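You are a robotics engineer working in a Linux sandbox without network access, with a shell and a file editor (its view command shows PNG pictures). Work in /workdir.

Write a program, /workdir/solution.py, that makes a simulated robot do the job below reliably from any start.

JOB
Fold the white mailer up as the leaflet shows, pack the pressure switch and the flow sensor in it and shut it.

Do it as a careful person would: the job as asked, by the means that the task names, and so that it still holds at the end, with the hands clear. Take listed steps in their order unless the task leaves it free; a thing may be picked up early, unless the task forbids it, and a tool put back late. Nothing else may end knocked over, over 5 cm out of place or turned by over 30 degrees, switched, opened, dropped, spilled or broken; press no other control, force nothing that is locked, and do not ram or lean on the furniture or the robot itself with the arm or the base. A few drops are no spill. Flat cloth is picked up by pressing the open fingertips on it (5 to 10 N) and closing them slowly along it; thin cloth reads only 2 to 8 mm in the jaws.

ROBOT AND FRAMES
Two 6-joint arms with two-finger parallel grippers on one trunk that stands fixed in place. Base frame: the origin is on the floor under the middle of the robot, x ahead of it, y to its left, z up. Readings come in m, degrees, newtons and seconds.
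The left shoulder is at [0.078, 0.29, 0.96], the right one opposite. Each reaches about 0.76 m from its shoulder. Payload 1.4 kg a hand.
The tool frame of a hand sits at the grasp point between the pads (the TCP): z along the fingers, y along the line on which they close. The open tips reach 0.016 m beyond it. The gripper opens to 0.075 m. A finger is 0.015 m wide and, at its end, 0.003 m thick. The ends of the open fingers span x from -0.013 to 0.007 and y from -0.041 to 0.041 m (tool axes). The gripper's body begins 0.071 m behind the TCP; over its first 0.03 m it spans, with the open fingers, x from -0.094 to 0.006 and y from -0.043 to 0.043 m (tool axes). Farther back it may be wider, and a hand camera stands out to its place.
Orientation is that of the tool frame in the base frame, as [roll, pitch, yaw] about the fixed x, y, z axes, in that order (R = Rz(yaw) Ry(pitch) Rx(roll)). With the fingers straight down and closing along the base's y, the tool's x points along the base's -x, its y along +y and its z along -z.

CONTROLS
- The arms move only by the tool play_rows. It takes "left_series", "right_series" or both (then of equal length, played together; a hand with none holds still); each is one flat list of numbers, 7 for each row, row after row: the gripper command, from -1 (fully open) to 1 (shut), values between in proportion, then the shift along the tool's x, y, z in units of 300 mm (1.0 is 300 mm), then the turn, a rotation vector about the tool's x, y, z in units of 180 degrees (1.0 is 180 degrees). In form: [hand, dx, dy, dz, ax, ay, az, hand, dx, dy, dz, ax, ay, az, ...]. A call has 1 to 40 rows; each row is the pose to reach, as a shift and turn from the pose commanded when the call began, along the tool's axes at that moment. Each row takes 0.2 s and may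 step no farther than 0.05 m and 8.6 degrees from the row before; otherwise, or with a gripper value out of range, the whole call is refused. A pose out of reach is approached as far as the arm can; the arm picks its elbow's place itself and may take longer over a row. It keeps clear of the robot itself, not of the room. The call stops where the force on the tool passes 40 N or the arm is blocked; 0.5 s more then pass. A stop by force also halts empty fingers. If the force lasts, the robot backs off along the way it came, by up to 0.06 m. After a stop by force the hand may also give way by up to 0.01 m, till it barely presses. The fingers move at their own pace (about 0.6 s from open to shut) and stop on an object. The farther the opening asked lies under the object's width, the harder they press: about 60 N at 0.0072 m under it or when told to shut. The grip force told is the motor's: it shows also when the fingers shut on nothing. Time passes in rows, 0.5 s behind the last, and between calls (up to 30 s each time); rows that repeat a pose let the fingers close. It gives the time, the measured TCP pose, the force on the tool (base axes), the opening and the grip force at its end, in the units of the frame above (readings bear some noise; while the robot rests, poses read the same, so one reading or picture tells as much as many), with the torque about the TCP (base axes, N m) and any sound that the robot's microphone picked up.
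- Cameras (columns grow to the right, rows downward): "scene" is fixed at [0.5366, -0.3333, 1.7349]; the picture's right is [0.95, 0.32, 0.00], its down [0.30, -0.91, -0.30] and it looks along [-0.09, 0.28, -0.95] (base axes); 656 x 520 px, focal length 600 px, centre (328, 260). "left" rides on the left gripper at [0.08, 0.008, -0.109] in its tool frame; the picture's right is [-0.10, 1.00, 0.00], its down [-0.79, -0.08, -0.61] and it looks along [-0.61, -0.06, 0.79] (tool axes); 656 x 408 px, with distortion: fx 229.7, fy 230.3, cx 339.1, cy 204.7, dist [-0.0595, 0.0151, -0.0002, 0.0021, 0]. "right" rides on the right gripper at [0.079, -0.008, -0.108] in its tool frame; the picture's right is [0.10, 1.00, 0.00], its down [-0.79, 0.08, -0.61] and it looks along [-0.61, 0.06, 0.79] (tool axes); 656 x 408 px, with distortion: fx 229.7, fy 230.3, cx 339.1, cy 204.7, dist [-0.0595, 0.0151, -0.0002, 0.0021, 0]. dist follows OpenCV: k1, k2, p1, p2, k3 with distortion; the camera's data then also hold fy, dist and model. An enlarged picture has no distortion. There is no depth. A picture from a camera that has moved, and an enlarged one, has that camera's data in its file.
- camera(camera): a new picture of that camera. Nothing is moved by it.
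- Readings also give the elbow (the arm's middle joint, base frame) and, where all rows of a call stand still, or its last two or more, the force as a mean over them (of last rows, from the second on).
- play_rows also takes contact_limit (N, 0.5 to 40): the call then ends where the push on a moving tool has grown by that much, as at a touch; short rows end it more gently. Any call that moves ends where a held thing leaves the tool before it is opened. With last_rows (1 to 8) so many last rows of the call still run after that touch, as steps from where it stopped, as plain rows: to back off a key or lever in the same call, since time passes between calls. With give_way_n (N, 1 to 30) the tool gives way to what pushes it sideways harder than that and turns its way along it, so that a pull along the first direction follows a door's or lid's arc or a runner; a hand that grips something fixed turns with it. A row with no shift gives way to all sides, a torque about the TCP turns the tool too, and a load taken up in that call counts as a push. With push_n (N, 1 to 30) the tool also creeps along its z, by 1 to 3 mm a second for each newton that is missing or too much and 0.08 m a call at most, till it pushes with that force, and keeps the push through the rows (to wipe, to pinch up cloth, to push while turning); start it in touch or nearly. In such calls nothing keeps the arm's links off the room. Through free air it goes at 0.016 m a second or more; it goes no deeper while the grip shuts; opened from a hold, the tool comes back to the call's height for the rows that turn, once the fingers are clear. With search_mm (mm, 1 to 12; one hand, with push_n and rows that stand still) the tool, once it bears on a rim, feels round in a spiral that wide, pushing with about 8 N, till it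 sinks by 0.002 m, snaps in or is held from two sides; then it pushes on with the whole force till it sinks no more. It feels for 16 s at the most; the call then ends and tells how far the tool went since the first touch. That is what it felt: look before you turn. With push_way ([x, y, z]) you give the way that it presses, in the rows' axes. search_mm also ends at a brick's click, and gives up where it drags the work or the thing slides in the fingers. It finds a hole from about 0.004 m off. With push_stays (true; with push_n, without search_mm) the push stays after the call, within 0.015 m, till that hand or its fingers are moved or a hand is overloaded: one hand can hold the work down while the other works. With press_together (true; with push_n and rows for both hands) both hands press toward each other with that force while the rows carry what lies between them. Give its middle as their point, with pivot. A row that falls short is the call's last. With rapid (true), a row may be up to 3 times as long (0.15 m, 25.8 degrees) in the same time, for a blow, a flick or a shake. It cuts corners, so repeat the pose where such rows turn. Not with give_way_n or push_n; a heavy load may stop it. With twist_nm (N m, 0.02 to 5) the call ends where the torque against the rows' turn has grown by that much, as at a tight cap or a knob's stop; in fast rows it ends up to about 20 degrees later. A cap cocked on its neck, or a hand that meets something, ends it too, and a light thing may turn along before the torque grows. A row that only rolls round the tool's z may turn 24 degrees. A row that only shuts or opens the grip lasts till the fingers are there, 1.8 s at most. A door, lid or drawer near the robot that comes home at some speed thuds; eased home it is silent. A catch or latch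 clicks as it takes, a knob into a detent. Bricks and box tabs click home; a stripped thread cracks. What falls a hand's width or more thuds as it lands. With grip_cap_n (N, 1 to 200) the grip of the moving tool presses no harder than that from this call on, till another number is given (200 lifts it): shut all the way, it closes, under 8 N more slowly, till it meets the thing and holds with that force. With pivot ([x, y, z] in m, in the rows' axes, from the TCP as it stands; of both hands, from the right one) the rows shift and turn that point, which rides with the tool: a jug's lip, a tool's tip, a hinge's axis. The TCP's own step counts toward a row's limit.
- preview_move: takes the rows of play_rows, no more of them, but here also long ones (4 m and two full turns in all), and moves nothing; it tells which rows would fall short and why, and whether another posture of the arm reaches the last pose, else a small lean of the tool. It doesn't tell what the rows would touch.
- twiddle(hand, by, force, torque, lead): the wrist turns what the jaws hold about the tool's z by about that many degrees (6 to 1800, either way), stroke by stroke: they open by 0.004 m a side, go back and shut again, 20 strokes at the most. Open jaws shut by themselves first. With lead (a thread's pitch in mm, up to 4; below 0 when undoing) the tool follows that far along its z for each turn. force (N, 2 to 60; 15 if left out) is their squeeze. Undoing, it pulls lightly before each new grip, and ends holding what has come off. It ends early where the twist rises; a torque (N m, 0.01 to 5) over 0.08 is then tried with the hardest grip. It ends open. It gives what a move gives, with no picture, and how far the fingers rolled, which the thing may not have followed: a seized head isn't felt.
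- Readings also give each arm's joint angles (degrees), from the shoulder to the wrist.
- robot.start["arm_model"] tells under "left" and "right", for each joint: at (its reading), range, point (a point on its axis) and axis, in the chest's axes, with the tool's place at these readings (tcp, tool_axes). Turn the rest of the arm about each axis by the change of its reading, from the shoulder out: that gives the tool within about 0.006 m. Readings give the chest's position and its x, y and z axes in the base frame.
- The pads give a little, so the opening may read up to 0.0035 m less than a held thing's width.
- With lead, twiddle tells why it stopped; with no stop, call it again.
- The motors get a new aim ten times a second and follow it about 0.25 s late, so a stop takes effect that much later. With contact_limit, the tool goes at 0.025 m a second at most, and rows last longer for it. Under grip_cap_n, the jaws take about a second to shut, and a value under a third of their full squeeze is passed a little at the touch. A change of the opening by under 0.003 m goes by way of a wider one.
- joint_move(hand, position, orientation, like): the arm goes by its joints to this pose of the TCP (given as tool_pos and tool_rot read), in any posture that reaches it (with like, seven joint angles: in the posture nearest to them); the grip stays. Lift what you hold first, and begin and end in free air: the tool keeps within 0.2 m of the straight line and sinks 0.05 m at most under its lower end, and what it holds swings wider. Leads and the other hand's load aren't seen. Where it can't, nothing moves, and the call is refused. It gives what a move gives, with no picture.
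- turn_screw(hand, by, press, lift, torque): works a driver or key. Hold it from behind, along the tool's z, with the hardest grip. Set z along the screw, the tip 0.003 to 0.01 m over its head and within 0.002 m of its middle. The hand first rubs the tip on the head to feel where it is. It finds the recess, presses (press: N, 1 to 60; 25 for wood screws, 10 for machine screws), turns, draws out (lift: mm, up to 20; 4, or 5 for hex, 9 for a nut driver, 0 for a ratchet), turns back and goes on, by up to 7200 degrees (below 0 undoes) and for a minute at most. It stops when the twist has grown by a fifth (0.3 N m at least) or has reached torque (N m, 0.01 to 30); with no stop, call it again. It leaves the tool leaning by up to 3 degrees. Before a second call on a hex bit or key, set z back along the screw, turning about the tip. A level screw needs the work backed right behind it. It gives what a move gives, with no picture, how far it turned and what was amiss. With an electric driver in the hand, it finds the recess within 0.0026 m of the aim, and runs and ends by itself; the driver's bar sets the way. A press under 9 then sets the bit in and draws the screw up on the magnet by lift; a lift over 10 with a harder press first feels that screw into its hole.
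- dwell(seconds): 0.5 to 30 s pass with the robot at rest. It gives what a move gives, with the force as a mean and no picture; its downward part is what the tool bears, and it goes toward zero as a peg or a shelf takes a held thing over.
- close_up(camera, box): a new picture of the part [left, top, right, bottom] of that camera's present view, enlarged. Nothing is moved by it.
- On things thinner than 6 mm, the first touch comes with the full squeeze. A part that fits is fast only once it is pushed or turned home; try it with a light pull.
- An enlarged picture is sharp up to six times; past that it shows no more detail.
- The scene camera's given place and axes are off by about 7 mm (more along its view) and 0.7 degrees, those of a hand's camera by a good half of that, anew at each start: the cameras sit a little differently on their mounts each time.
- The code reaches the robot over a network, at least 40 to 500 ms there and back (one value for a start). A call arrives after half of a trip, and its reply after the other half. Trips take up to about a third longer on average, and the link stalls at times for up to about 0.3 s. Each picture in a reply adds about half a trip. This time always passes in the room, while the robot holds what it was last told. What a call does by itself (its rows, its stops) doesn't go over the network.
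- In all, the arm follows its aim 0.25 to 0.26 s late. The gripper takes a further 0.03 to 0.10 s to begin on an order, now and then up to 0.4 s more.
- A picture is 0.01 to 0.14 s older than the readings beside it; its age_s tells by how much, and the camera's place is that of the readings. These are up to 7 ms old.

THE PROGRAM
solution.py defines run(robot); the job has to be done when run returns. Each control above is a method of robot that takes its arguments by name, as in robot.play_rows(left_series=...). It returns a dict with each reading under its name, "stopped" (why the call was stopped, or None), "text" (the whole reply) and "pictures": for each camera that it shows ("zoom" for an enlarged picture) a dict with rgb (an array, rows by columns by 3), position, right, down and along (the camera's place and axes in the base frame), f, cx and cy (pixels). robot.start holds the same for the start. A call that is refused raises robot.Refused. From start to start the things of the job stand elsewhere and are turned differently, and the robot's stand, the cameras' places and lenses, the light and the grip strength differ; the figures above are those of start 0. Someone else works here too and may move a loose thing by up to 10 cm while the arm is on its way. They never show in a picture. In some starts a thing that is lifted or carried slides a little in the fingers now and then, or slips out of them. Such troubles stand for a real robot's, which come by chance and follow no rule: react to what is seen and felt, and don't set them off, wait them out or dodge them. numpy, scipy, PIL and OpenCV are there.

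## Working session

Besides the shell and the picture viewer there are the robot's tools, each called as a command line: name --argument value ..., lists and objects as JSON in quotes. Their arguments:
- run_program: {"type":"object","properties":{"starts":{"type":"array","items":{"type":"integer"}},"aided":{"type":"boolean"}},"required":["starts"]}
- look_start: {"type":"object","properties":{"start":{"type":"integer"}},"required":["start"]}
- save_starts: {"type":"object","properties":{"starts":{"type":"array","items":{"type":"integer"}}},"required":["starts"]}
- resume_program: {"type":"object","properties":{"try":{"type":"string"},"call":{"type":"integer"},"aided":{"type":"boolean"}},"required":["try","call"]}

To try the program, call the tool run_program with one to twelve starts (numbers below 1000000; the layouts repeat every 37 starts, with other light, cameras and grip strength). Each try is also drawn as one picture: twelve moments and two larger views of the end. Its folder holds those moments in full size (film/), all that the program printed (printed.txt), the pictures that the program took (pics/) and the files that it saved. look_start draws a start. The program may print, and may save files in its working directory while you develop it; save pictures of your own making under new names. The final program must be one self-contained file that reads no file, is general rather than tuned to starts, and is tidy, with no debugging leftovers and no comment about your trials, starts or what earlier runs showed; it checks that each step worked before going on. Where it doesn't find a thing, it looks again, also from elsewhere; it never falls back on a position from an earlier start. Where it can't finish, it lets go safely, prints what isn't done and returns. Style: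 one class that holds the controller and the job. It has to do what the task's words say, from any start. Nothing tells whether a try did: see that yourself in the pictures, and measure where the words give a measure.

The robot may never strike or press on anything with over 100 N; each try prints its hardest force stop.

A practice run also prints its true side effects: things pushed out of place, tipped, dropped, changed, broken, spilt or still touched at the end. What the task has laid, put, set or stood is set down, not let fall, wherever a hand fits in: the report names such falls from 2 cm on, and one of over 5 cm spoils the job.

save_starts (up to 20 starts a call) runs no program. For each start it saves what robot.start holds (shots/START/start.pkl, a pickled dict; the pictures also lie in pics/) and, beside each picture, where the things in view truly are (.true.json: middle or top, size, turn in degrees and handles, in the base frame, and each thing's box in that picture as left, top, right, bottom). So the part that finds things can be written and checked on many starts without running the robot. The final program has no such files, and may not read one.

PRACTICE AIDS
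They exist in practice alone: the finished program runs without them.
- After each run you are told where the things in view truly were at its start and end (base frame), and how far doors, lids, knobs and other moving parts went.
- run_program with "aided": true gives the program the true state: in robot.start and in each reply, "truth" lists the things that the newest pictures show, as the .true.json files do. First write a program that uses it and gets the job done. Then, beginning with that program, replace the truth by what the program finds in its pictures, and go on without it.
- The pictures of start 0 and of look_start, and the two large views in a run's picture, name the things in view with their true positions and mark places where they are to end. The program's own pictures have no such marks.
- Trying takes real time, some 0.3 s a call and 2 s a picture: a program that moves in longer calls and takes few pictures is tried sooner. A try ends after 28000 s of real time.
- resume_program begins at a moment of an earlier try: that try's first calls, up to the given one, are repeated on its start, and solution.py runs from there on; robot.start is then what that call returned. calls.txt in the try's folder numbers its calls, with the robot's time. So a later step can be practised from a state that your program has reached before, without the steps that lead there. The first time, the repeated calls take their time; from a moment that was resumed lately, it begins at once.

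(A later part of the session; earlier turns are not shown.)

```bash
cd /workdir; cat src/g_job.py
```

```text
    # ------------------------------------------------------------ getting the mailer in hand and in place

    def approach(self, act, **doubts):
        """Travels to an act's first move and looks from there, till the mailer is found where it was thought to be."""
        for _ in range(3):
            self.travel(placed(self.frame, act[0]))
            if self.look(act[0].side, **doubts) < 14:
                return
            require(self.fits_here(act) > -0.4, "the mailer has been moved")
        raise Snag("the mailer does not stay in its place")

    def make_ready(self, plan, then=list, **doubts):
        """Brings the held mailer to where there is room for a planned act and for what comes then, and approaches it."""
        for _ in range(3):
            if self.holders:
                self.bring(plan() + then())
            self.approach(plan(), **doubts)
            if self.fits_here(plan() + then()) > 0.2:
                return

    def slide(self, goal):
        """Slides the flat blank by one stroke toward a goal."""
        detours = self.place + self.chance.random((400, 1)) * (goal - self.place) + self.chance.normal(size=(400, 3)) * (45, 45, 15)
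        corners, lack = route(self.place, goal, lambda places: self.mailer_room(frames_at(places), self.shape), 25, np.array([6, 6, 2]), detours)
        way = next((corner for corner in corners[1:] if norm((corner - self.place) * (1, 1, 3)) > 20), goal) - self.place
        way /= max(1, abs(way[2]) / 55, norm(way[:2]) / 220)
        spots = [spot for spot in SPOTS if spot[1] < 50 or self.shape.get("back", 0) < 12]
        pairs = [pair for pair in itertools.permutations(spots, 2) if 150 < norm(pair[0] - pair[1]) < 260]
        for end in self.place + np.outer((1, 0.5, 0.25), way):
            act = min((sliding(self.place, end, pair) for pair in pairs), key=lambda act: self.leeway(act, end[None])[2][0])
            if self.leeway(act, end[None])[1][0] > 0.3:
                break
        else:
            raise Snag("there is no room to slide the blank")
        self.gather(act[1])
        if self.look(*HANDS) < 14:
            self.perform(act, end, feel=True)
            self.look(*HANDS, doubt=14)

    def slide_for(self, act):
        """Slides the flat blank till there is room for an act."""
        for attempt in range(9):
            goal, leeway = self.station(act)
            if self.fits_here(act) > min(leeway - 0.15, 1) - 0.1 * attempt:
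                return
            self.slide(goal)
        raise Snag("the blank could not be slid to where there is room")

    def take(self, side, hold):
        """Pinches the card, and then lets the other hand go."""
        if not self.holders:
            self.park(-side)
        self.approach(taking(hold(side, self.shape)))
        self.holders.add(side)
        self.perform(taking(hold(side, self.shape)))
        require(0.8 < self.opening(side) < 11, "the jaws missed the card")
        self.leave(-side)

    def leave(self, side):
        if side in self.holders:
            self.holders.remove(side)
            self.perform(leaving(self.hold(side)))

    def take_any(self):
        leeways = {(side, hold): self.fits_here(taking(hold(side, self.shape))) for side, hold in self.holds()}
        require(max(leeways.values(), default=-1) > -0.6, "the mailer lies where no hand can take it")
        self.take(*max(leeways, key=leeways.get))

    def carry_for(self, act, **terms):
        """The holding hand takes the mailer to where there is most room for an act."""
        (side,) = self.holders
        goal, leeway = self.station(carrying(self.hold(side)) + taking(self.hold(side)) + act, **terms)
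        require(leeway > -0.4, "there is no room to work")
        self.park(-side)
        self.perform(carrying(self.hold(side)), goal)
        require(self.opening(side) > 0.8, "the mailer has slipped out of the jaws")

    def bring(self, act):
        if self.fits_here([{}, self.hold(*self.holders)] + act) < 1.2:
            self.carry_for(act)

    def get_hold(self, side, hold):
        """Gets the mailer into a hand; if it is out of that hand's reach, the other one brings it."""
        def act(side, hold):
            return taking(hold(side, self.shape))

        if side in self.holders and apart(self.hold(side).hand, hold(side, self.shape).hand)[0] < 25:
            return
        if not self.holders and self.fits_here(act(side, hold)) < 0.3:
            self.take_any()
        if -side in self.holders:
            self.bring(act(side, hold) + leaving(self.hold(-side)))
        elif self.fits_here(act(side, hold)) < 0.3:
            self.bring(act(side, hold))
        self.leave(side)
        self.take(side, hold)

    def holds(self):
        """The holds that the mailer offers as it is."""
        def offered(side):
            return {lid_hold: self.angle("back") > 30 and self.angle(("wing", side)) < 20,
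                    front_hold: self.angle("front") > 55 and self.angle("lid") < 15,
                    wall_hold: self.angle(("inner", side)) > 80}

        return [(side, hold) for side in HANDS for hold, there in offered(side).items() if there]

    # ------------------------------------------------------------ the job

    def get_under_front(self):
        """Pries the front wall off the bench and gets a finger of the right hand under it."""
        self.slide_for(FIRST_FOLDS)
        self.gather((PRY_DOWN[0], UNDER_FRONT[0]))
        self.approach(FIRST_FOLDS[1:])
        self.travel(placed(self.frame, UNDER_FRONT[0]))
        self.perform(PRY_DOWN + UNDER_FRONT[:2], feel=True)
        self.perform(PRY_UP, grip=14)
        lifted = self.opening(LEFT) > 52 or self.angle("front") > 7
        if lifted:
            self.perform(UNDER_FRONT[2:], grip=14)
        self.perform(PRY_OFF)
        require(lifted, "the finger slipped off the front wall's edge")

    def fold_front(self):
        """On the way, the back wall gets its first crease: it is pinned down while the floor is raised."""
        if self.angle("front") > 62 and self.angle("back") > 22:
            return
        self.get_under_front()
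        if self.angle("back") > 22:
            self.begin(PIN_FLOOR, feel=True)
        else:
            self.begin(PIN_BACK + RAISE_FLOOR, feel=True)
            self.perform(PIN_BACK[-3:0:-1] + LAY_FLOOR, feel=True)
        self.look(RIGHT, unsure=["back"])
        require(self.angle("back") > 22, "the back wall did not come up")
        self.perform(RAISE_FRONT + OFF_FRONT + PIN_FLOOR[-3::-1])
        self.look(*HANDS, unsure=["front"])
        require(self.angle("front") > 58, "the front wall does not stand")

    def fold_back(self):
        self.get_hold(LEFT, ear_hold)
        self.park(RIGHT)
        act = raising_back(self.shape["back"])
        self.perform(act, self.station(act + leaving(act[-2]) + taking(lid_hold(LEFT, act[-1])))[0])
        self.leave(LEFT)
        self.look(LEFT, doubt=12, unsure=["back"])
        require(self.shape["back"] > 55, "the back wall does not stand")

    def steady(self, side, act, back):
        """Holds the mailer by its lid where there is room for the other hand's act."""
        self.get_hold(side, lid_hold)
        self.bring(standing_back(side, back) + act)
        self.perform(standing_back(side, back))
        self.approach(act)

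    def fold_ears(self, side):
        back_ear, front_ear = ("back ear", side), ("front ear", side)
        for _ in range(3):
            self.steady(-side, folding_back_ear(side, {"back": 80}) + folding_front_ear(side, self.shape), 80)
            if self.angle(back_ear) < 60:
                self.perform(folding_back_ear(side, self.shape))
                self.look(side, doubt=8, unsure=[back_ear])
            self.perform([steadying(-side, self.shape["back"] + self.shape["lid"] / 2)] + folding_front_ear(side, self.shape))
            self.look(side, unsure=[back_ear, front_ear])
            if self.angle(back_ear) > 50 and self.angle(front_ear) > 70:
                return
        raise Snag("an ear does not stay in")

    def crease_side(self, side):
        self.steady(-side, creasing_side(side, steadying(-side, 80)), 80)
        self.perform(creasing_side(side, self.hold(-side)))
        self.look(side, unsure=[("outer", side)])
        require(self.shape["outer", side] > 30, "the side wall did not come up")

    def square_up(self, side):
        """Gets both ears of a side into that hand's jaws, with the front and back walls upright."""
        def turning():
            return taking(slant_front_hold(-side, self.shape)) + squaring_front(-side, self.shape["front"])

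        self.steady(-side, gathering_ears(side) + pinching_ears(side, self.pinch_at) + [backed(steadying(-side, 87), 75, 32)] + turning(), 84)
        self.perform(gathering_ears(side))
        self.look(side)
        self.perform(pinching_ears(side, self.pinch_at))
        self.check_pinch(1.55 < self.opening(side) < 5, 3, "the jaws missed the ears")
        self.holders.add(side)
        self.perform([self.hold(side)] * 2, grip=4)
        self.leave(-side)
        self.approach(turning(), unsure=["front"])
        self.perform(turning())
        self.perform(easing_walls(self.hold(side)), grip=5)
        self.perform([self.hold(side)] * 3)
        self.perform(leaving(slant_front_hold(-side, self.shape)))
        self.look(-side, unsure=["front", "back"])
        self.check_pinch(self.angle("back") > 82, 3, "the back wall does not stay upright")
        self.check_pinch(self.angle("front") > 82, -3, "the front wall does not stay upright")

    def check_pinch(self, condition, remedy, trouble):
        """If an ear is not held, the next pinch is shifted toward it."""
        if not condition:
            self.pinch_at = np.clip(self.pinch_at + remedy, 0, 12)
            raise Snag(trouble)

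    def lock_side(self, side):
        self.bring(standing_side(side) + rolling(side) + clamping(side))
        self.perform([led(self.hold(-side), press=8)])
        self.approach(standing_side(side))
        clicks = self.clicks
        self.perform(standing_side(side) + rolling(side))
        for press, grip in itertools.product((21, 25, 28), (200, 12, 7.5, 4)):
            if self.clicks == clicks:
                self.perform(clamping(side) * (grip == 200) + locking(side, press), grip=grip)
        self.perform(locking(side, 0), grip=12)
        self.perform(off_side(side) + [{("outer", side): 90, ("top", side): 80, ("inner", side): 100}])
        require(self.clicks > clicks, "the tab did not click home")

    def first_side(self):
        self.square_up(LEFT)
        self.lock_side(RIGHT)

    def second_side(self):
        self.get_hold(RIGHT, wall_hold)
        self.lock_side(LEFT)

    def on_tray(self, point):
        tray = self.things[TRAY]
        return (2 * np.abs(carry(inv(tray.frame), point)) < tray.size)[:2].all()

    def in_mailer(self, item):
        return (np.abs(carry(inv(self.frame), self.things[item].frame[:3, 3])[:2]) < (80, 52)).all()

    def spot(self, item, camera, reach):
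        """Seeks an item with a camera, within reach of where it was last seen; notes where it is and tells whether it was found."""
        near = self.things.get(item, self.things[TRAY]).frame[:3, 3] * (1, 1, 0)
        roughly = find_block(self.shot(camera).view, item, near, reach)
        for guess in ([roughly.frame[:3, 3] * (1, 1, 0)] if roughly else []) + [near]:
            block = find_block(self.shot(camera, guess + CORNERS * (75, 75, 25)).view, item, guess, 70, 4.0 * self.on_tray(guess))
            if block:
                self.things[item] = block
                return True
        return False

    def seek(self, item):
        """Finds an item with the scene camera or else, from a few places, with the hands' cameras."""
        if self.spot(item, SCENE, 500):
            return
        for side in HANDS:
            self.leave(side)
        self.park_both()
        if self.spot(item, SCENE, 500):
            return
        last = self.things.get(item, self.things[TRAY]).frame[:3, 3]
        for side, target in itertools.product((RIGHT, LEFT), (last, (last + self.frame[:3, 3]) / 2, self.frame[:3, 3])):
            with contextlib.suppress(Snag):
                self.travel(self.vantage(side, target))
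            found = self.spot(item, side, 500) or self.spot(item, SCENE, 500)
            self.park(side)
            if found:
                return
        raise Snag(f"the {item} was not found")

    def fetcher(self, item):
        """The hand that is to fetch an item."""
        point = self.things[item].frame[:3, 3]
        return LEFT if point[1] > 50 and reach_to(RIGHT, point) > 590 else RIGHT

    def best_grasp(self, item, mind_mailer=True):
        """The handiest grasp of an item where it lies, or None."""
        leeway = self.hand_leeway(self.fetcher(item), self.things[item].frame @ GRASPS.hand, item, mind_mailer)
        best = np.argmin(GRASPS.awkward + 30 * np.maximum(0.7 - leeway, 0) ** 2 + 99 * (leeway < 0))
        return Grasp(*(column[best] for column in GRASPS)) if leeway[best] >= 0 else None

    def grasp_for(self, item):
        grasp = self.best_grasp(item)
        require(grasp, f"the {item} cannot be grasped where it lies")
        return grasp

    def way_nearer(self, item):
        """The moves that draw an item toward the shoulder, on the tray past its middle; if it can, the finger reaches over the far edge."""
        side, block, tray = self.fetcher(item), self.things[item], self.things[TRAY]
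        top = carry(block.frame, block.size[2] * Z)
        inward = leaning(outward(side, top), -90)
        way = (tray.frame[:3, 3] - top) * (1, 1, 0) + 32 * inward if self.on_tray(top) else 50 * inward
        edge = -way / np.max(2 * np.abs(way @ block.frame[:3, :3]) / block.size)
        acts = [drawing(side, top + share * (edge - 12 * inward), way) for share in np.linspace(1, 0, 9)]
        return next((act for act in acts if joint_room(true_joints(side, act[2].hand, self.faults[side])).min() > 3), acts[-1])

    def is_far(self, item):
        """Whether an item is awkward to grasp for lying far off, and has a free way to come nearer."""
        grasp, moves, start = self.best_grasp(item, False), self.way_nearer(item), self.things[item].frame[:2, 3]
        goal = start + (moves[-1].hand - moves[0].hand)[:2, 3]
        free = all(norm(block.frame[:2, 3] - goal) > 60 for name, block in self.things.items() if name in ITEMS and name != item)
        now, then = (reach_to(moves[0].side, point) for point in (start, goal))
        return now > max(600, then + 20) and not self.in_mailer(item) and (not grasp or (grasp.awkward > 3.2 and free))

    def clear_way(self, items):
        """Puts the mailer where it can be packed, out of the way of the hand that fetches the items and with its front toward them."""
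        def fetching(item):
            grasp = self.best_grasp(item, False)
            return picking(self.fetcher(item), self.things[item].frame @ grasp.hand, JAWS)[:3] if grasp else self.way_nearer(item)

        balls = np.array([hull(move.side, solve(move.side, move.hand), JAWS) for item in items for move in fetching(item)])
        arm, radii = cKDTree(balls.reshape(-1, 3)), np.r_[np.tile(np.maximum(BALL_RADII, 25), len(balls)), 0]

        def room(places):
            distance, nearest = arm.query(carry(frames_at(places), outline_points(self.shape, 45)), distance_upper_bound=110)
            return (distance - radii[nearest]).min(1)

        def averted(places):
            u, v, _ = carry(inv(frames_at(places)), self.things[items[0]].frame[:3, 3]).T
            return np.maximum(atan(v, np.abs(u)), 0) / 60

        here, act = self.place[None], [{}] + [beat for u in BAYS for beat in stowing(self.fetcher(items[0]), u)]
        if room(here)[0] < 20 or self.fits_here(act) < 0.6 or (self.holders and (room(here)[0] < 45 or averted(here)[0] > 0.4)):
            if not self.holders:
                self.take_any()
            self.carry_for(act, places=STATIONS[::3][room(STATIONS[::3]) > 55], together=False, drawback=averted)
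        for side in HANDS:
            self.leave(side)
        self.park(-self.fetcher(items[0]))

    def pick(self, item):
        """Makes sure from close by that an item is still in its place, and lifts it."""
        side = self.fetcher(item)
        if self.is_far(item):
            self.travel(self.way_nearer(item)[0])
            self.go(self.way_nearer(item))
            self.park(side)
            self.seek(item)
        side, block = self.fetcher(item), self.things[item]
        self.travel(picking(side, block.frame @ self.grasp_for(item).hand, JAWS)[0])
        require(self.spot(item, side, 130), f"the {item} is gone from its place")
        along, across, _ = carry(inv(block.frame), self.things[item].frame[:3, 3])
        require(np.hypot(along, across) < 22, f"the {item} has been moved")
        self.things[item] = block._replace(frame=block.frame @ pose((0.2 * along, 0.8 * across, 0)))
        grasp = self.grasp_for(item)
        self.last_pick = picking(side, self.things[item].frame @ grasp.hand, grasp.opening)
        self.travel(self.last_pick[0])
        self.go(self.last_pick[:3])
        self.go(self.last_pick[3:-1])
        if self.opening(side) > block.size[1] + 2.5:
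            self.go(self.last_pick[2:3] * 3 + self.last_pick[1::-1])
            raise Snag(f"the {item} sat askew in the jaws")
        self.lifted.add(item)
        self.go(self.last_pick[-1:])
        require(self.laden(side), f"the jaws missed the {item}")
        del self.things[item]
        return side, grasp

    def note_if_packed(self, item):
        """An item that was just seen counts as packed if it lies in the mailer, clear of the lid's flaps and of the other bay."""
        block = self.things[item]
        u, v, _ = carry(inv(self.frame) @ block.frame, CORNERS * block.size).T
        if np.abs(u).max() < 60 and -44 < v.min() and v.max() < 54 and (self.packed or min(u.max(), -u.min()) < 8):
            self.packed[item] = u.mean()
            del self.things[item]

    def pack_next(self):
        """Packs the nearer of the items that are not packed yet. One that has fallen into the mailer is taken up and set down anew."""
        count, items = len(self.packed), [item for item in ITEMS if item not in self.packed]
        for side in set(HANDS) - self.holders:
            self.park(side)
        for item in items:
            self.seek(item)
            if item not in self.lifted or not self.best_grasp(item):
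                self.note_if_packed(item)
        if len(self.packed) > count or not items:
            return
        items.sort(key=lambda item: (not self.in_mailer(item), reach_to(RIGHT, self.things[item].frame[:3, 3])))
        if not self.in_mailer(items[0]):
            self.clear_way([item for item in items if self.fetcher(item) == self.fetcher(items[0])])
        self.stow(items[0], *self.pick(items[0]))

    def stow(self, item, side, grasp):
        bay = next((np.clip(u - 54 * np.sign(u), -36, 36) for u in self.packed.values()), BAYS[0])
        act, slipped = stowing(side, bay, grasp, self.opening(side)), f"the {item} has slipped out of the jaws"
        self.approach(act)
        require(self.laden(side), slipped)
        self.perform(act[:2])
        self.perform(act[2:3], grip=7)
        require(self.laden(side), slipped)
        self.perform(act[3:], grip=7)
        self.lifted.remove(item)
        self.things[item] = Block(self.frame @ lying(bay, 0, 90), BLOCKS[item], 0)
        if self.spot(item, side, 100):
            self.note_if_packed(item)
        if item not in self.packed:
            self.park(side)
            self.seek(item)
            self.note_if_packed(item)
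        require(item in self.packed, f"the {item} does not lie well in the mailer")

    def fold_tuck(self):
        self.get_hold(LEFT, lid_hold)
        self.make_ready(lambda: swinging_tuck(self.shape))
        self.perform(swinging_tuck(self.shape))
        self.look(RIGHT, unsure=["tuck"])
        require(self.angle("tuck") > 35, "the tuck did not fold over")

    def fold_wing(self, side, then):
        """Folds a wing flat on the lid and keeps hold of both."""
        def act():
            holds = [self.hold(holder) for holder in self.holders]
            swing = swinging_wing(side, self.shape, holds) if self.angle(("wing", side)) < 38 else []
            return swing + flattening_wing(side, self.shape, holds)

        if not self.holders and self.fits_here(act()) < 0.3:
            self.take_any()
            self.carry_for(act(), together=False)
            self.leave(*self.holders)
            self.park_both()
        self.make_ready(act, then)
        self.perform(act())
        self.holders.add(side)
        require(3.5 < self.opening(side) < 10, "the wing did not fold over")

    def fold_wings(self):
        """Ends with the lid half down, its right wing inside the box and its left wing in the left hand."""
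        if self.angle(("wing", RIGHT)) < 75:
            self.get_hold(LEFT, lid_hold)
        self.fold_wing(RIGHT, lambda: [backed(self.hold(side), 75, 32) for side in self.holders])
        self.leave(LEFT)
        self.fold_wing(LEFT, lambda: tilting_lid(self.shape) + off_wing(RIGHT, {**self.shape, **tilting_lid(self.shape)[-2]}))
        self.perform(tilting_lid(self.shape))
        self.holders.remove(RIGHT)
        self.perform(off_wing(RIGHT, self.shape))

    def shut_lid(self):
        def acts():
            hold, lowered = self.hold(LEFT), {**self.shape, "lid": 68}
            return folding_tuck(hold, self.shape), lowering_lid(hold, self.shape), shutting(led(hold, refold("lid", self.shape, lid=68)), lowered)

        self.fold_wings()
        self.make_ready(lambda: sum(acts(), []), unsure=["tuck"])
        for act in acts():
            self.perform(act)
        self.holders.remove(LEFT)
        self.inspect(["lid"])
        require(self.angle("lid") > 85, "the lid does not stay shut")

    def steps(self):
        """Each step's words, its method, and the creases that may stand anyhow if it is broken off."""
        walls = ["front", "back"]
        steps = [("find the mailer", self.survey, None),
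                 ("make room", lambda: self.slide_for(FIRST_FOLDS), []),
                 ("fold the front wall up", self.fold_front, walls),
                 ("fold the back wall up", self.fold_back, walls)]
        for side in (RIGHT, LEFT):
            ears = [("front ear", side), ("back ear", side)]
            steps += [(f"fold the {HANDS[side]} ears in", partial(self.fold_ears, side), walls + ears),
                      (f"raise the {HANDS[side]} wall", partial(self.crease_side, side), walls + ears + [("outer", side)])]
        return steps + [("roll and lock the right wall", self.first_side, walls),
                        ("roll and lock the left wall", self.second_side, []),
                        ("pack the first item", self.pack_next, []),
                        ("pack the second item", self.pack_next, []),
                        ("fold the tuck over", self.fold_tuck, ["tuck"]),
                        ("fold the wings in and shut the lid", self.shut_lid, ["lid", "tuck", ("wing", LEFT), ("wing", RIGHT)])]

    def let_go(self):
        """Puts a held item back where it was taken, and draws both hands out of the mailer."""
        if self.last_pick and self.laden(side := self.last_pick[0].side):
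            self.go([Move(side, pose(max(0, 90 - self.hand(side)[2, 3]) * Z) @ self.hand(side))])
            self.travel(self.last_pick[-1])
            self.go(self.last_pick[-1:1:-2] + self.last_pick[2:3] * 2 + self.last_pick[1::-1])
        card = cKDTree(card_points(self.shape))
        for side in sorted(HANDS, key=self.holders.__contains__):
            if card.query(self.hand(side)[:3, 3])[0] < 45:
                move = Move(side, self.hand(side), min(self.opening(side) + 18, JAWS) * (self.opening(side) > 0.8))
                for away in (backed(move, 100, move.opening), backed(move, 70, move.opening), led(move, pose(60 * Z))):
                    with contextlib.suppress(Snag):
                        self.go([move, move, away])
                        break
        self.holders.clear()

    def inspect(self, unsure):
        """Looks at the mailer afresh with all three cameras, the hands well clear of it."""
        self.park_both()
        views = []
        for side in HANDS:
            with contextlib.suppress(Snag):
                self.travel(self.vantage(side, carry(self.frame, (0, 20, 40))))
                views.append(self.shot(side).view)
            self.park(side)
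        self.make_out(views + [self.shot(SCENE, card_points(self.shape)).view], 20, unsure)

    def do_job(self):
        steps = self.steps()
        for number, (words, step, creases) in enumerate(steps):
            for attempt in range(5):
                try:
                    if attempt and creases is not None:
                        self.let_go()
                        self.inspect(creases)
                    step()
                    break
                except Snag as snag:
                    print(f"Trying to {words}: {snag}.")
            else:
                with contextlib.suppress(Snag):
                    self.let_go()
                    self.park_both()
                print("Not done: " + "; ".join(step[0] for step in steps[number:]) + ".")
                return
        print("The mailer is folded, packed and shut.")


def run(robot):
    MailerPacker(robot).do_job()
```

```bash
cd /workdir; cat src/f_class.py; cat dev/wrap.py
```

```text
# ---------------------------------------------------------------- the controller and the job

Shot = namedtuple("Shot", "camera joints mount view flat pixel")


class Snag(Exception):
    """A step did not go as it should."""


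def require(condition, trouble):
    if not condition:
        raise Snag(trouble)


def row_count(a, b, pace):
    """How many rows it takes to get gently from one move to another, by at most pace mm a row."""
    swing = np.abs(solve(a.side, a.hand) - solve(b.side, b.hand))[:5].max()
    return int(max(*np.divide(apart(a.hand, b.hand), (pace, 8.2)), norm(a.force - b.force) / 4.1, 2 * swing / pace)) + 1


def true_camera(camera, joints, mount, faults):
    if camera == SCENE:
        return mount @ nudge(faults)
    return true_hand(camera, joints, faults) @ mount @ nudge(faults[6:12])


class MailerPacker:
    """Drives both arms and does the job."""

    def __init__(self, robot):
        self.robot, self.reading = robot, robot.start
        self.orders = {side: self.read_hand(side) for side in HANDS}
        self.faults, self.moves = {}, {}
        self.forget_faults()
        self.adrift, self.holders, self.lift = set(HANDS), set(), dict.fromkeys(HANDS, 0)
        self.shape, self.things, self.bench = {"x": 380, "y": 0, "yaw": 0}, {}, None
        self.clicks, self.pinch_at = 0, 6
        self.packed, self.lifted, self.last_pick = {}, set(), None
        self.chance = np.random.default_rng(0)

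    # ------------------------------------------------------------ moving

    @property
    def place(self):
        return np.array([self.shape[key] for key in PLACE[:3]], float)

    @property
    def frame(self):
        return lying(*self.place)

    def angle(self, crease):
        return self.shape.get(crease, 0)

    def read_hand(self, side):
        rotation = Rotation.from_euler("xyz", self.reading[HANDS[side] + "_tool_rot"], degrees=True).as_matrix()
        return pose(1e3 * np.array(self.reading[HANDS[side] + "_tool_pos"]) - BENCH * Z, rotation) @ pose(TIP * Z)

    def hand(self, side):
        return true_hand(side, solve(side, self.read_hand(side)), self.faults[side])

    def forget_faults(self):
        self.faults = {camera: np.zeros(len(spread)) for camera, spread in FAULT_SPREAD.items()}
        self.moves = {side: Move(side, self.hand(side), self.opening(side)) for side in HANDS}

    def opening(self, side):
        return 1e3 * self.reading[HANDS[side] + "_opening"]

    def laden(self, side):
        """Whether a hand has one of the items in its jaws."""
        return self.moves[side].opening == 0 and self.opening(side) > 14

    def balls(self, side):
        return hull(side, solve(side, self.hand(side)), self.opening(side))

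    def hold(self, side):
        """A hand's last move, in the mailer's frame."""
        return placed(inv(self.frame), self.moves[side])

    def rest_as_read(self, side):
        """Rows count from the last pose ordered, which is not known after a stop; this orders the pose that the hand has got to."""
        hand, self.orders[side] = HANDS[side], self.read_hand(side)
        self.adrift.add(side)
        with contextlib.suppress(self.robot.Refused):
            self.reading = self.robot.joint_move(hand=hand, position=self.reading[hand + "_tool_pos"],
                                                 orientation=self.reading[hand + "_tool_rot"], like=self.reading[hand + "_joint angles"])
            if not self.reading["stopped"]:
                self.adrift.remove(side)

    def play(self, rows, grip):
        """Plays rows of {side: (pose as the motors read it, opening)}."""
        for _ in range(len(rows) // 40 + 9):
            batch, series = rows[:40], {}
            for side in rows[0]:
                steps = inv(self.orders[side] @ pose(-TIP * Z)) @ np.array([row[side][0] for row in batch]) @ pose(-TIP * Z)
                jaws = np.clip([1 - 2 * row[side][1] / JAWS for row in batch], -1, 1)
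                numbers = np.column_stack([jaws, steps[:, :3, 3] / 300, Rotation.from_matrix(steps[:, :3, :3]).as_rotvec() / np.pi])
                series[HANDS[side] + "_series"] = numbers.ravel().tolist()
            try:
                self.reading = self.robot.play_rows(**series, grip_cap_n=grip)
            except self.robot.Refused as refusal:
                raise Snag(f"a move was refused ({refusal})") from refusal
            self.clicks += "click" in str(self.reading.get("heard"))
            stopped, short = self.reading["stopped"] or "", re.findall(r"short by ([\d.]+) m and ([\d.]+) deg", self.reading["text"])
            harmless = not stopped or "left the tool" in stopped
            self.orders.update({side: order for side, (order, _) in batch[-1].items()})
            for side in (batch[0] if harmless else HANDS) if stopped or short else []:
                self.rest_as_read(side)
            require(harmless, stopped)
            require(all(float(way) < 0.012 and float(angle) < 8 for way, angle in short), "an arm could not follow")
            last = int((re.findall(r"row (\d+)", stopped or self.reading["text"]) or [1])[0])
            done = np.clip(last, 1, len(batch)) - bool(stopped) if stopped or short else len(batch)
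            rows = self.in_short_rows(rows[done:])
            if not rows:
                return
        raise Snag("a move was stopped again and again")

    def in_short_rows(self, rows):
        short, last = [], dict(self.orders)
        for row in rows:
            ends = {side: (last[side] @ pose(-TIP * Z), order @ pose(-TIP * Z)) for side, (order, _) in row.items()}
            count = int(max(max(np.divide(apart(*pair), (47, 8.4))) for pair in ends.values())) + 1
            parts = {side: between(*pair, np.arange(1, count + 1) / count) @ pose(TIP * Z) for side, pair in ends.items()}
            short += [{side: (parts[side][k], row[side][1]) for side in row} for k in range(count)]
            last.update({side: order for side, (order, _) in row.items()})
        return short

    def go(self, beats, pace=14, grip=200):
        """Makes moves given in the world frame."""
        moves, rows = dict(self.moves), []
        sides = {move.side for beat in beats for move in moves_of(beat)}
        for beat in beats:
            before, moves = moves, {**moves, **{move.side: move for move in moves_of(beat)}}
            pairs = [(before[side], moves[side]) for side in sides]
            count = max(row_count(a, b, pace) for a, b in pairs)
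            shares, orders = np.arange(1, count + 1) / count, {}
            for a, b in pairs:
                joints = true_joints(a.side, pose(self.lift[a.side] * Z) @ between(a.hand, b.hand, shares), self.faults[a.side])
                require((joints > JOINT_RANGE[:, 0] - (3, 3, -12, 3, 3, 3)).all() and (joints < JOINT_RANGE[:, 1] + 3).all(), "a place is out of reach")
                pushes = np.outer(1 - shares, np.r_[a.force, a.moment]) + np.outer(shares, np.r_[b.force, b.moment])
                orders[a.side] = chain(a.side, joints + strain(a.side, joints, pushes))[0]
            rows += [{side: (orders[side][k], moves[side].opening) for side in sides} for k in range(count)]
        try:
            self.play(self.in_short_rows(rows), grip)
        except Snag:
            self.moves = {side: Move(side, self.hand(side), self.opening(side) * (self.opening(side) > 10)) for side in HANDS}
            raise
        self.moves = moves

    def bear(self, beats):
        """Makes moves that press on the bench, where the arms are stiff: after each, the force read corrects the hand's height."""
        done = 0
        for count, beat in enumerate(beats, 1):
            pressing = [move for move in beat if move.force[2] < -10]
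            if pressing or count == len(beats):
                self.go(beats[done:count])
                done = count
            for move in pressing:
                excess = self.reading[HANDS[move.side] + "_ft_force"][2] + move.force[2] - 2
                self.lift[move.side] = np.clip(self.lift[move.side] + excess / 4, -5, 8)

    def perform(self, act, goal=None, feel=False, **manner):
        """Does an act on the mailer, which may take it to another place, and notes what becomes of it."""
        start, shape, beats = self.place, dict(self.shape), []
        for beat in act:
            if isinstance(beat, dict):
                shape.update(beat)
            elif isinstance(beat, float):
                shape.update(zip(PLACE, start + beat * (goal - start)))
            else:
                beats.append([placed(lying(*(shape[key] for key in PLACE[:3])), move) for move in moves_of(beat)])
        (self.bear if feel else self.go)(beats, **manner)
        self.shape = shape

    def travel(self, move):
        """Takes a hand through free air to a move given in the world frame, round all that is in the way; an item is carried low."""
        side, faults, self.lift[move.side] = move.side, self.faults[move.side], 0
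        start, goal = (true_joints(side, m.hand, faults) for m in (self.moves[side], move))
        card, other, radii = cKDTree(card_points(self.shape)), self.balls(-side), BALL_RADII.copy()
        radii[0] += 38 * self.laden(side)

        def room(joints):
            balls = hull(side, solve(side, true_hand(side, joints, faults)), move.opening)
            near = np.minimum(card.query(balls, distance_upper_bound=70)[0], balls[..., 2]) - radii
            low = np.maximum(10, 35 - balls[:, 0, 2] / 10 * self.laden(side))
            return np.min([near.min(1), self.things_room(balls, radii), arms_room(balls, other), own_room(balls),
                           22 + 4 * joint_room(joints).min(1), low], 0)

        spread = self.chance.normal(size=(300, 6)) * self.chance.uniform(0.2, 1.5, (300, 1)) * (18, 14, 18, 22, 22, 10)
        on_the_way = start + self.chance.random((300, 1)) * (goal - start)
        shifted = pose(self.chance.normal((0, 0, 50), 60, (300, 3))) @ chain(side, on_the_way)[0]
        detours = np.vstack([on_the_way + spread - (0, 8, 0, 0, 0, 0), solve(side, shifted)])
        corners, lack = route(start, goal, room, 22, np.array([1.5, 1.5, 2, 3, 4, 8]), detours)
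        require(lack < 16, f"the {HANDS[side]} arm has no free way")
        hands = true_hand(side, np.vstack([line(a, b, 0.25) for a, b in zip(corners, corners[1:])]), faults)
        effort = np.cumsum(np.max(np.divide(apart(hands[:-1], hands[1:]), [[38], [7.3]]), 0))
        rows = np.searchsorted(effort, np.linspace(0, effort[-1], int(effort[-1]) + 2)[1:-1])
        openings = [max(move.opening, self.moves[side].opening)] * 2 + [move.opening] * len(rows)
        self.go([Move(side, hand, opening) for hand, opening in zip(hands[rows], openings)] + [move], pace=45)
        if side in self.adrift:
            self.rest_as_read(side)
            self.go([move])

    def begin(self, act, **manner):
        """Travels to an act's first move and does the rest of it."""
        self.travel(placed(self.frame, act[0]))
        if act[1:]:
            self.perform(act[1:], **manner)

    def gather(self, moves):
        """Takes both free hands to their moves, given in the mailer's frame."""
        def room(move):
            return arms_room(hull(move.side, solve(move.side, move.hand), move.opening), self.balls(-move.side))

        first, second = sorted((placed(self.frame, move) for move in moves), key=room, reverse=True)
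        if min(room(first), arms_room(*map(self.balls, HANDS))) < 15:
            self.park_both()
        self.travel(first)
        self.travel(second)

    def park(self, side):
        parked = true_hand(side, PARKED, self.faults[side])
        if apart(parked, self.moves[side].hand)[0] > 20:
            self.travel(Move(side, parked))

    def park_both(self):
        with contextlib.suppress(Snag):
            self.park(RIGHT)
        self.park(LEFT)
        self.park(RIGHT)

    # ------------------------------------------------------------ finding room

    def bench_room(self, points):
        """How far points lie inside the part of the bench that things were seen to lie on."""
        return -(points[..., :2] @ self.bench[:, :2].T + self.bench[:, 2]).max(-1)

    def things_room(self, points, radii=0):
        return (np.min([body_room(points)] + [block_room(block, points) + 3 for block in self.things.values()], 0) - radii).min(-1)

    def mailer_room(self, frames, shape):
        on_bench = self.bench_room(carry(frames, PANELS["floor"].outline)).min(-1) + 25
        outline = np.maximum(outline_points(shape, 20), (-np.inf, -np.inf, 7))
        return np.minimum(self.things_room(carry(frames, outline)), on_bench)

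    def leeway(self, act, goals, together=True):
        """For each goal of the mailer: an act's least leeway in joint ranges and clearances (1 is enough), and how cramped it is in all."""
        least, cramp, alive = np.full(len(goals), 9.0), np.zeros(len(goals)), np.arange(len(goals))

        def note(leeway):
            least[alive] = np.minimum(least[alive], leeway)
            cramp[alive] += np.exp(-2 * np.maximum(leeway, -30))

        def scenes():
            frames, done = frames_at(goals), {}
            for beat in act:
                if isinstance(beat, float):
                    frames, done = frames_at(self.place + beat * (goals - self.place)), {}
                elif isinstance(beat, dict):
                    yield frames, beat
                elif any(m.side not in done or max(np.divide(apart(m.hand, done[m.side].hand), (15, 6))) > 1 for m in moves_of(beat)):
                    done.update({move.side: move for move in moves_of(beat)})
                    yield frames, moves_of(beat)

        for frames, beat in scenes():
            for move in [] if isinstance(beat, dict) else beat:
                faults = self.faults[move.side]
                note(joint_room(solve(move.side, inv(shoulder_seat(faults)) @ frames[alive] @ move.hand) - faults[:6]).min(1) / 6)
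                alive = alive[least[alive] >= min(-1.5, least[alive].max() - 1)]
        shape, arms = self.shape, {}
        for frames, beat in scenes():
            if isinstance(beat, dict):
                shape = {**shape, **beat}
                note(self.mailer_room(frames[alive], shape) / 12)
                alive = alive[least[alive] >= min(-1.5, least[alive].max() - 1)]
        alive = alive[np.argsort(cramp[alive])[:2000]]
        alive = alive[::len(alive) // 700 + 1]
        for frames, beat in scenes():
            for move in [] if isinstance(beat, dict) else beat:
                arms[move.side] = hull(move.side, solve(move.side, frames[alive] @ move.hand), move.opening)
                note((self.things_room(arms[move.side], BALL_RADII) - 4) / 10)
            if together and len(arms) == 2 and not isinstance(beat, dict):
                note((arms_room(arms[LEFT], arms[RIGHT]) - 4) / 10)
        return goals[alive], least[alive], cramp[alive]

    def hand_leeway(self, side, hands, item, mind_mailer):
        """A hand's leeway (1 is enough) at each of these poses on an item."""
< truncated lines 289-317 >
... pixels(whole, around), np.array(whole.tone.shape[::-1])
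            half = size / 2 * np.clip(1.1 * (np.ptp(at, axis=0) / size).max() + 0.05, 0.2, 0.9)
            middle = np.clip((at.min(0) + at.max(0)) / 2, half, size - half)
            picture = self.robot.close_up(camera=CAMERAS[camera], box=np.r_[middle - half, middle + half].astype(int).tolist())["pictures"]["zoom"]
        joints, mount = None, camera_pose(picture)
        if camera != SCENE:
            joints, mount = solve(camera, self.read_hand(camera)), inv(self.read_hand(camera)) @ mount
        eye = true_camera(camera, joints, mount, self.faults[camera])
        balls = np.vstack([np.column_stack([self.balls(side), BALL_RADII]) for side in HANDS])
        return Shot(camera, joints, mount, make_view(picture, eye, balls[norm(balls[:, :3] - eye[:3, 3], axis=1) > 50]), None, None)

    def look(self, *sides, doubt=5, unsure=()):
        """Looks where the mailer is and how its creases stand, with these hands' cameras and the scene's.

        The creases named in unsure are sought over their whole range.
        """
        views = [self.shot(side).view for side in sides] + [self.shot(SCENE, card_points(self.shape)).view]
        return self.make_out(views, doubt, unsure)

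    def make_out(self, views, doubt, unsure):
        def spread(shape, doubt):
            return {"x": doubt, "y": doubt, "yaw": doubt / 2, "z": 1, **play_of(shape)}

        def gauged(sight):
            shape = dict(sight.shape)
            for name in unsure:
                shape[name] = max(range(0, 135, 5), key=lambda angle: (matches(sight.views, {**shape, name: angle}, 3)[0] - 0.5).sum())
            return fit(sight.views, shape, spread(shape, 3))

        sight = gauged(fit(views, self.shape, spread(self.shape, doubt)))
        for view in views[:-1] + [None] if sight.agreement < 0.68 else []:
            found = find_mailer(view or self.shot(SCENE).view, self.shape, play_of(self.shape), 150).shape
            sight = max(sight, gauged(fit(views, found, spread(found, 4))), key=lambda s: s.count * s.agreement)
        require(sight.agreement > 0.55, "the mailer could not be made out")
        before = self.place
        self.shape = {**sight.shape, "z": 0, "yaw": before[2] + wrap(sight.shape["yaw"] - before[2])}
        return norm((self.place - before) * (1, 1, 1.5))

    def vantage(self, side, target):
        """A steep view of a point from a place that the hand can well get to."""
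        moves = [viewpoint(side, target, outward(side, target) + heading, lean, distance)
                 for lean, distance, heading in itertools.product(range(15, 70, 10), (380, 460, 560), (0, -25, 25))]
        return moves[np.argmax(np.minimum(self.view_leeway(side, moves), 1))]

    def view_leeway(self, side, moves):
        joints = solve(side, np.array([move.hand for move in moves]))
        balls = hull(side, joints)
        room = np.minimum(self.things_room(balls, BALL_RADII), arms_room(balls, self.balls(-side)))
        return np.min([joint_room(joints).min(1) / 4, room / 45, own_room(balls) / 35], 0)

    def calibration_views(self, side):
        """Views of the blank from postures as unlike each other as may be."""
        moves = []
        for heading, lean, distance, roll, x, y in self.chance.uniform((-45, 0, 270, -65, -25, 15), (45, 60, 360, 65, 25, 65), (600, 6)):
            target = carry(self.frame, (x, y, 0))
            moves.append(viewpoint(side, target, outward(side, target) + heading, lean, distance, roll))
        joints = solve(side, np.array([move.hand for move in moves]))
        good = np.flatnonzero(self.view_leeway(side, moves) > 1)
        require(len(good) > 8, "there is no room to look at the blank")
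        chosen = [good[norm(joints[good] - joints[good].mean(0), axis=1).argmin()]]
        while len(chosen) < 8:
            chosen.append(good[norm((joints[good, None] - joints[chosen]) * (1, 1, 1, 1, 1, 0.6), axis=2).min(1).argmax()])
        return [moves[k] for k in chosen[:1] + sorted(chosen[1:], key=lambda k: joints[k, 5])]

    def calibrate(self, shots):
        """Finds the faults of arms and cameras, and the blank's place, that make all shots of the flat blank agree; tells whether there are such."""
        spread = np.concatenate(list(FAULT_SPREAD.values()))

        def unpack(numbers):
            return dict(zip(FAULT_SPREAD, np.split(numbers[3:] * spread, (15, 30))))

        def misses(numbers):
            faults, blank = unpack(numbers), lying(*numbers[:3])
            eyes = [true_camera(s.camera, s.joints, s.mount, faults[s.camera]) for s in shots]
            return [pixels(s.view._replace(pose=eye), carry(blank, s.flat)) - s.pixel for s, eye in zip(shots, eyes)]

        first = np.r_[self.place, np.concatenate(list(self.faults.values())) / spread]
        best = least_squares(lambda numbers: np.r_[0.7 * np.vstack(misses(numbers)).ravel(), numbers[3:]], first, loss="soft_l1", f_scale=2).x
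        agree = np.abs(best[3:]).max() < 4.5 and all(np.median(norm(miss, axis=1)) < 3 for miss in misses(best))
        if agree:
            self.faults, self.shape = unpack(best), dict(zip(PLACE, best[:3]))
        return agree

    def blank_in(self, shot, reach, swing=180):
        """A shot with the blank's edges marked in it, as a list of one; or an empty list."""
        lean = 0.7 if shot.camera == SCENE else 3.5
        sight = find_mailer(shot.view, self.shape, {"z": 12, "tip": lean, "roll": lean}, reach, swing)
        sight = fit([shot.view], sight.shape, {"x": 4, "y": 4, "yaw": 2, "z": 6, "tip": lean / 2, "roll": lean / 2})
        edges = visible_edges(shot.view, sight.shape)
        seen = np.flatnonzero(matches([shot.view], sight.shape)[0] > 0.5)[::12]
        return [shot._replace(flat=edges.flat[seen], pixel=edges.pixel[seen])] if sight.agreement > 0.7 and sight.count > 120 else []

    def survey(self):
        """Finds the blank and what stands around it, and measures the arms and cameras against the blank."""
        self.forget_faults()
        self.park_both()
        shots = self.blank_in(self.shot(SCENE), 360)
        for side in [] if shots else HANDS:
            self.travel(viewpoint(side, np.array([400., 0, 0]), 40 * side, 30, 480))
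            shots += self.blank_in(self.shot(side), 360)
            self.park(side)
        require(shots, "the mailer was not found")
        self.shape = fit_blank(shots[0])
        self.find_surroundings()
        shots = self.blank_in(self.shot(SCENE, card_points(self.shape)), 60, 24) or shots
        for side in HANDS:
            for move in self.calibration_views(side):
                with contextlib.suppress(Snag):
                    self.travel(move)
                    more = shots + self.blank_in(self.shot(side), 100, 24)
                    shots = more if self.calibrate(more) else shots
            self.park(side)
            require(sum(shot.camera == side for shot in shots) >= 5, f"the {HANDS[side]} camera did not make the blank out")
        require(self.look() < 4, "the pictures of the blank do not agree")
        self.find_surroundings()

    def find_surroundings(self):
        self.things.pop(TRAY, None)
        found = {}
        for camera in (SCENE, RIGHT, LEFT):
            if camera != SCENE:
                self.travel(viewpoint(camera, np.array([560., 60, 0]), 30 * camera, 45, 560))
            view = self.shot(camera).view
            found = {LEAFLET: found.get(LEAFLET) or find_leaflet(view, self.place[:2]),
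                     TRAY: found.get(TRAY) or find_block(view, TRAY, self.place, 700, 0)}
            self.things.update({name: block for name, block in found.items() if block})
            if camera != SCENE:
                self.park(camera)
            if all(found.values()):
                break
        require(all(found.values()), "the tray or the leaflet was not found")
        tray, leaflet = (carry(found[name].frame, CORNERS * found[name].size) for name in (TRAY, LEAFLET))
        self.bench = ConvexHull(np.vstack([card_points(self.shape), tray, leaflet])[:, :2]).equations
        view = self.shot(SCENE, tray).view
        self.things.update({item: block for item in ITEMS for block in [find_block(view, item, tray.mean(0), 150)] if block})

# ---- development wrapper
import pickle,base64,zlib,sys,time,traceback
def run(robot):
    out=open('out.txt','w'); say=lambda *a:print(*a,file=out,flush=True)
    TRUE={'front':'front wall','back':'back wall','lid':'lid','tuck':'tuck flap'}
    for s,n in HANDS.items(): TRUE.update({('front ear',s):n+' front ear',('back ear',s):n+' back ear',('outer',s):n+' outer wall',('top',s):n+' wall top',('inner',s):n+' inner wall',('wing',s):n+' lid wing'})
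    short=lambda k:k if isinstance(k,str) else {'front ear':'fe','back ear':'be','outer':'out','inner':'in'}.get(k[0],k[0])+'LR'[k[1]>0]
    D=dict(n=0,ang={},said={},W=None,box=None,items={}); marks={}; looks=[]; states=pickle.loads(zlib.decompress(base64.b64decode(STATES)))
    class Spy:
        Refused=robot.Refused; start=robot.start
        def __getattr__(s,name):
            def call(**k):
                r=getattr(robot,name)(**k); D['n']+=1; th={t['name']:t for t in r.get('truth') or []}
                D['ang'].update({k:th['white mailer '+n]['now'] for k,n in TRUE.items() if 'white mailer '+n in th})
                if th: D['fresh']={k for k,n in TRUE.items() if 'white mailer '+n in th}
                if 'white mailer' in th: D['box']=th['white mailer']
                D['items'].update({k:th[k] for k in ITEMS if k in th})
                for k in ITEMS:
                    if k in th:
                        c=np.array(th[k]['centre'])*1e3; o=D.setdefault('was',{}).setdefault(k,c)
                        if norm(c-o)>5 and max(c[2],o[2])<765: say('   MOVED',D['n'],k[:4],(c-o).round())
                        if norm(c-o)>5: D['was'][k]=c
                for k in r:
                    if ('reach' in k and 'every' not in k) or 'heard' in k or (k=='stopped' and r[k]): say('   !',D['n'],k[:12],str(r[k])[:60])
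                return r
            return call
    p=MailerPacker(Spy()); first=0
    if states:
        key=lambda r:np.r_[r['left_tool_pos'],r['right_tool_pos'],r['time_s']/100]
        first,st,D,scene=min(states,key=lambda s:norm(key(s[1]['reading'])-key(robot.start))); st.pop('reading')
        p.__dict__.update(st); p.moves={k:Move(*v) for k,v in p.moves.items()}; p.things={k:Block(*v) for k,v in p.things.items()}; p.last_pick=p.last_pick and [Move(*m) for m in p.last_pick]
        Spy.start={'pictures':{'scene':dict(scene,rgb=np.zeros((520,656,3),'u1'))}}
    def truebox():
        m=D['box']
        if m is None: return None
        B=lying(m['centre'][0]*1e3,m['centre'][1]*1e3,m['yaw'])
        if D['W'] is None: D['W']=p.frame@inv(B)
        return D['W']@B
    def status(sides=()):
        t=''; B=truebox(); f=sys._getframe(2)
        while f.f_code.co_name in('perform','begin','look','travel','park','<listcomp>','w'): f=f.f_back
        for s in sides:
            e=carry(inv(p.frame),p.hand(s)[:3,3]); c=carry(inv(p.frame),p.moves[s].hand[:3,3]); t+=' %s(%.0f %.0f %.0f)%+.0f%+.0f%+.0f o%.1f F%.0f'%('LR'[s>0],*c,*(e-c),p.opening(s),norm(p.reading[HANDS[s]+'_ft_force']))+(' ^%.1f'%p.lift[s])*bool(p.lift[s])
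        if B is not None:
            E=inv(p.frame)@B; k=(round(E[0,3]),round(E[1,3]),round(yaw_of(E)),round(D['box']['tilt']))
            if k!=D.get('k'): t+=' box%s'%(k,)
            D['k']=k
        for k,v in D['ang'].items():
            if abs(v-D['said'].get(k,0))>=2: t+=f' {short(k)}={v:.0f}'; D['said'][k]=v
        t+=''.join(f' {k}?' for k in ('front','back') if k not in D.get('fresh',[k]))
        return f"{D['n']} {f.f_code.co_name}:"+t
    def spy(name,after):
        real=getattr(p,name)
        def w(*a,**k):
            r=real(*a,**k); after(r,*a,**k); mark(None); return r
        setattr(p,name,w)
    spy('perform',lambda r,act,*a,**k:say(status(sorted({m.side for b in act if not isinstance(b,(dict,float)) for m in moves_of(b)}))))
    spy('station',lambda r,*a,**k:say('   station %.0f,%.0f,%.0f %.1f from %.0f,%.0f,%.0f'%(*r[0],r[1],*p.place)))
    spy('calibrate',lambda r,shots:(len(shots)%8==1 or not r) and say('   cal' if r else '   REJECTED',len(shots),*[p.faults[s][[3,4,5,14]].round(1) for s in HANDS]))
    real=p.make_out; realfit=fit; last={}
    def spyfit(*a):
        last['s']=realfit(*a); last['n']=last.get('n',0)+1; return last['s']
    globals()['fit']=spyfit
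    def w(views,doubt,unsure):
        L=dict(n=D['n'],views=[(cv2.imencode('.png',v.rgb)[1],)+tuple(v)[2:] for v in views],before=dict(p.shape),doubt=doubt,unsure=unsure); looks.append(L); last['n']=0
        try: return real(views,doubt,unsure)
        finally:
            B=truebox(); L['after']=dict(p.shape)
            if B is not None: L['true']=dict(D['ang'],x=B[0,3],y=B[1,3],yaw=yaw_of(B))
            t=status()
            if 'slide' not in t or last['n']>2: say(t,'LOOK %.2f/%.0f%s'%(last['s'].agreement,last['s'].count,'*'*(last['n']>2)),*[f"{short(k)}~{p.shape.get(k,0):.0f}"+(f"({D['ang'][k]:.0f})" if k in D.get('fresh',()) else '') for k in NAMES if k[0] not in('top','inner') and not ('ear' in k[0] and p.shape.get(('inner',k[1]),0)>70) and abs(p.shape.get(k,0)-D['ang'].get(k,L['before'].get(k,0)))>3.5])
    spy('look',lambda *a,**k:0)
    p.make_out=w; p.say=say; p.D=D
    steps=p.steps()
    def mark(i):
        st={k:v for k,v in p.__dict__.items() if not callable(v) and k not in('robot','D')}
        st.update(reading={k:v for k,v in p.reading.items() if k not in('pictures','truth')},moves={k:tuple(v) for k,v in p.moves.items()},things={k:tuple(v) for k,v in p.things.items()},last_pick=p.last_pick and [tuple(m) for m in p.last_pick])
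        b=pickle.dumps((i or 0,st,D,{k:v for k,v in Spy.start['pictures']['scene'].items() if k!='rgb'}))
        if i is None: marks[f"c{D['n']}"]=b
        else: marks.setdefault(i,b)
    snags=[]
    def wrapped(i,words,step,c):
        def w():
            mark(i); say(f"== {i} {words} t={p.reading['time_s']:.0f} cpu={time.process_time():.0f}")
            try: step()
            except Snag as e:
                say(status(HANDS),'SNAG',str(e)[:70],[f.name for f in traceback.extract_tb(e.__traceback__) if f.name not in('w','require')]); snags.append(e)
                if len(snags)>SNAGS: raise SystemExit
                raise
            mark(i+1)
        return words,w,c
    p.steps=lambda:[wrapped(i,*s) for i,s in enumerate(steps)][first:LAST+1]
    try: exec(SNIP,{**globals(),'p':p,'say':say}) if SNIP else p.do_job()
    except Snag as e: say(status(HANDS),'SNAG',e)
    except SystemExit: pass
    except Exception: say(traceback.format_exc()[-500:])
    finally: say(f"== end t={p.reading['time_s']:.0f} cpu={time.process_time():.0f}"); pickle.dump(marks,open('marks.pkl','wb')); pickle.dump(looks,open('looks.pkl','wb'))
```

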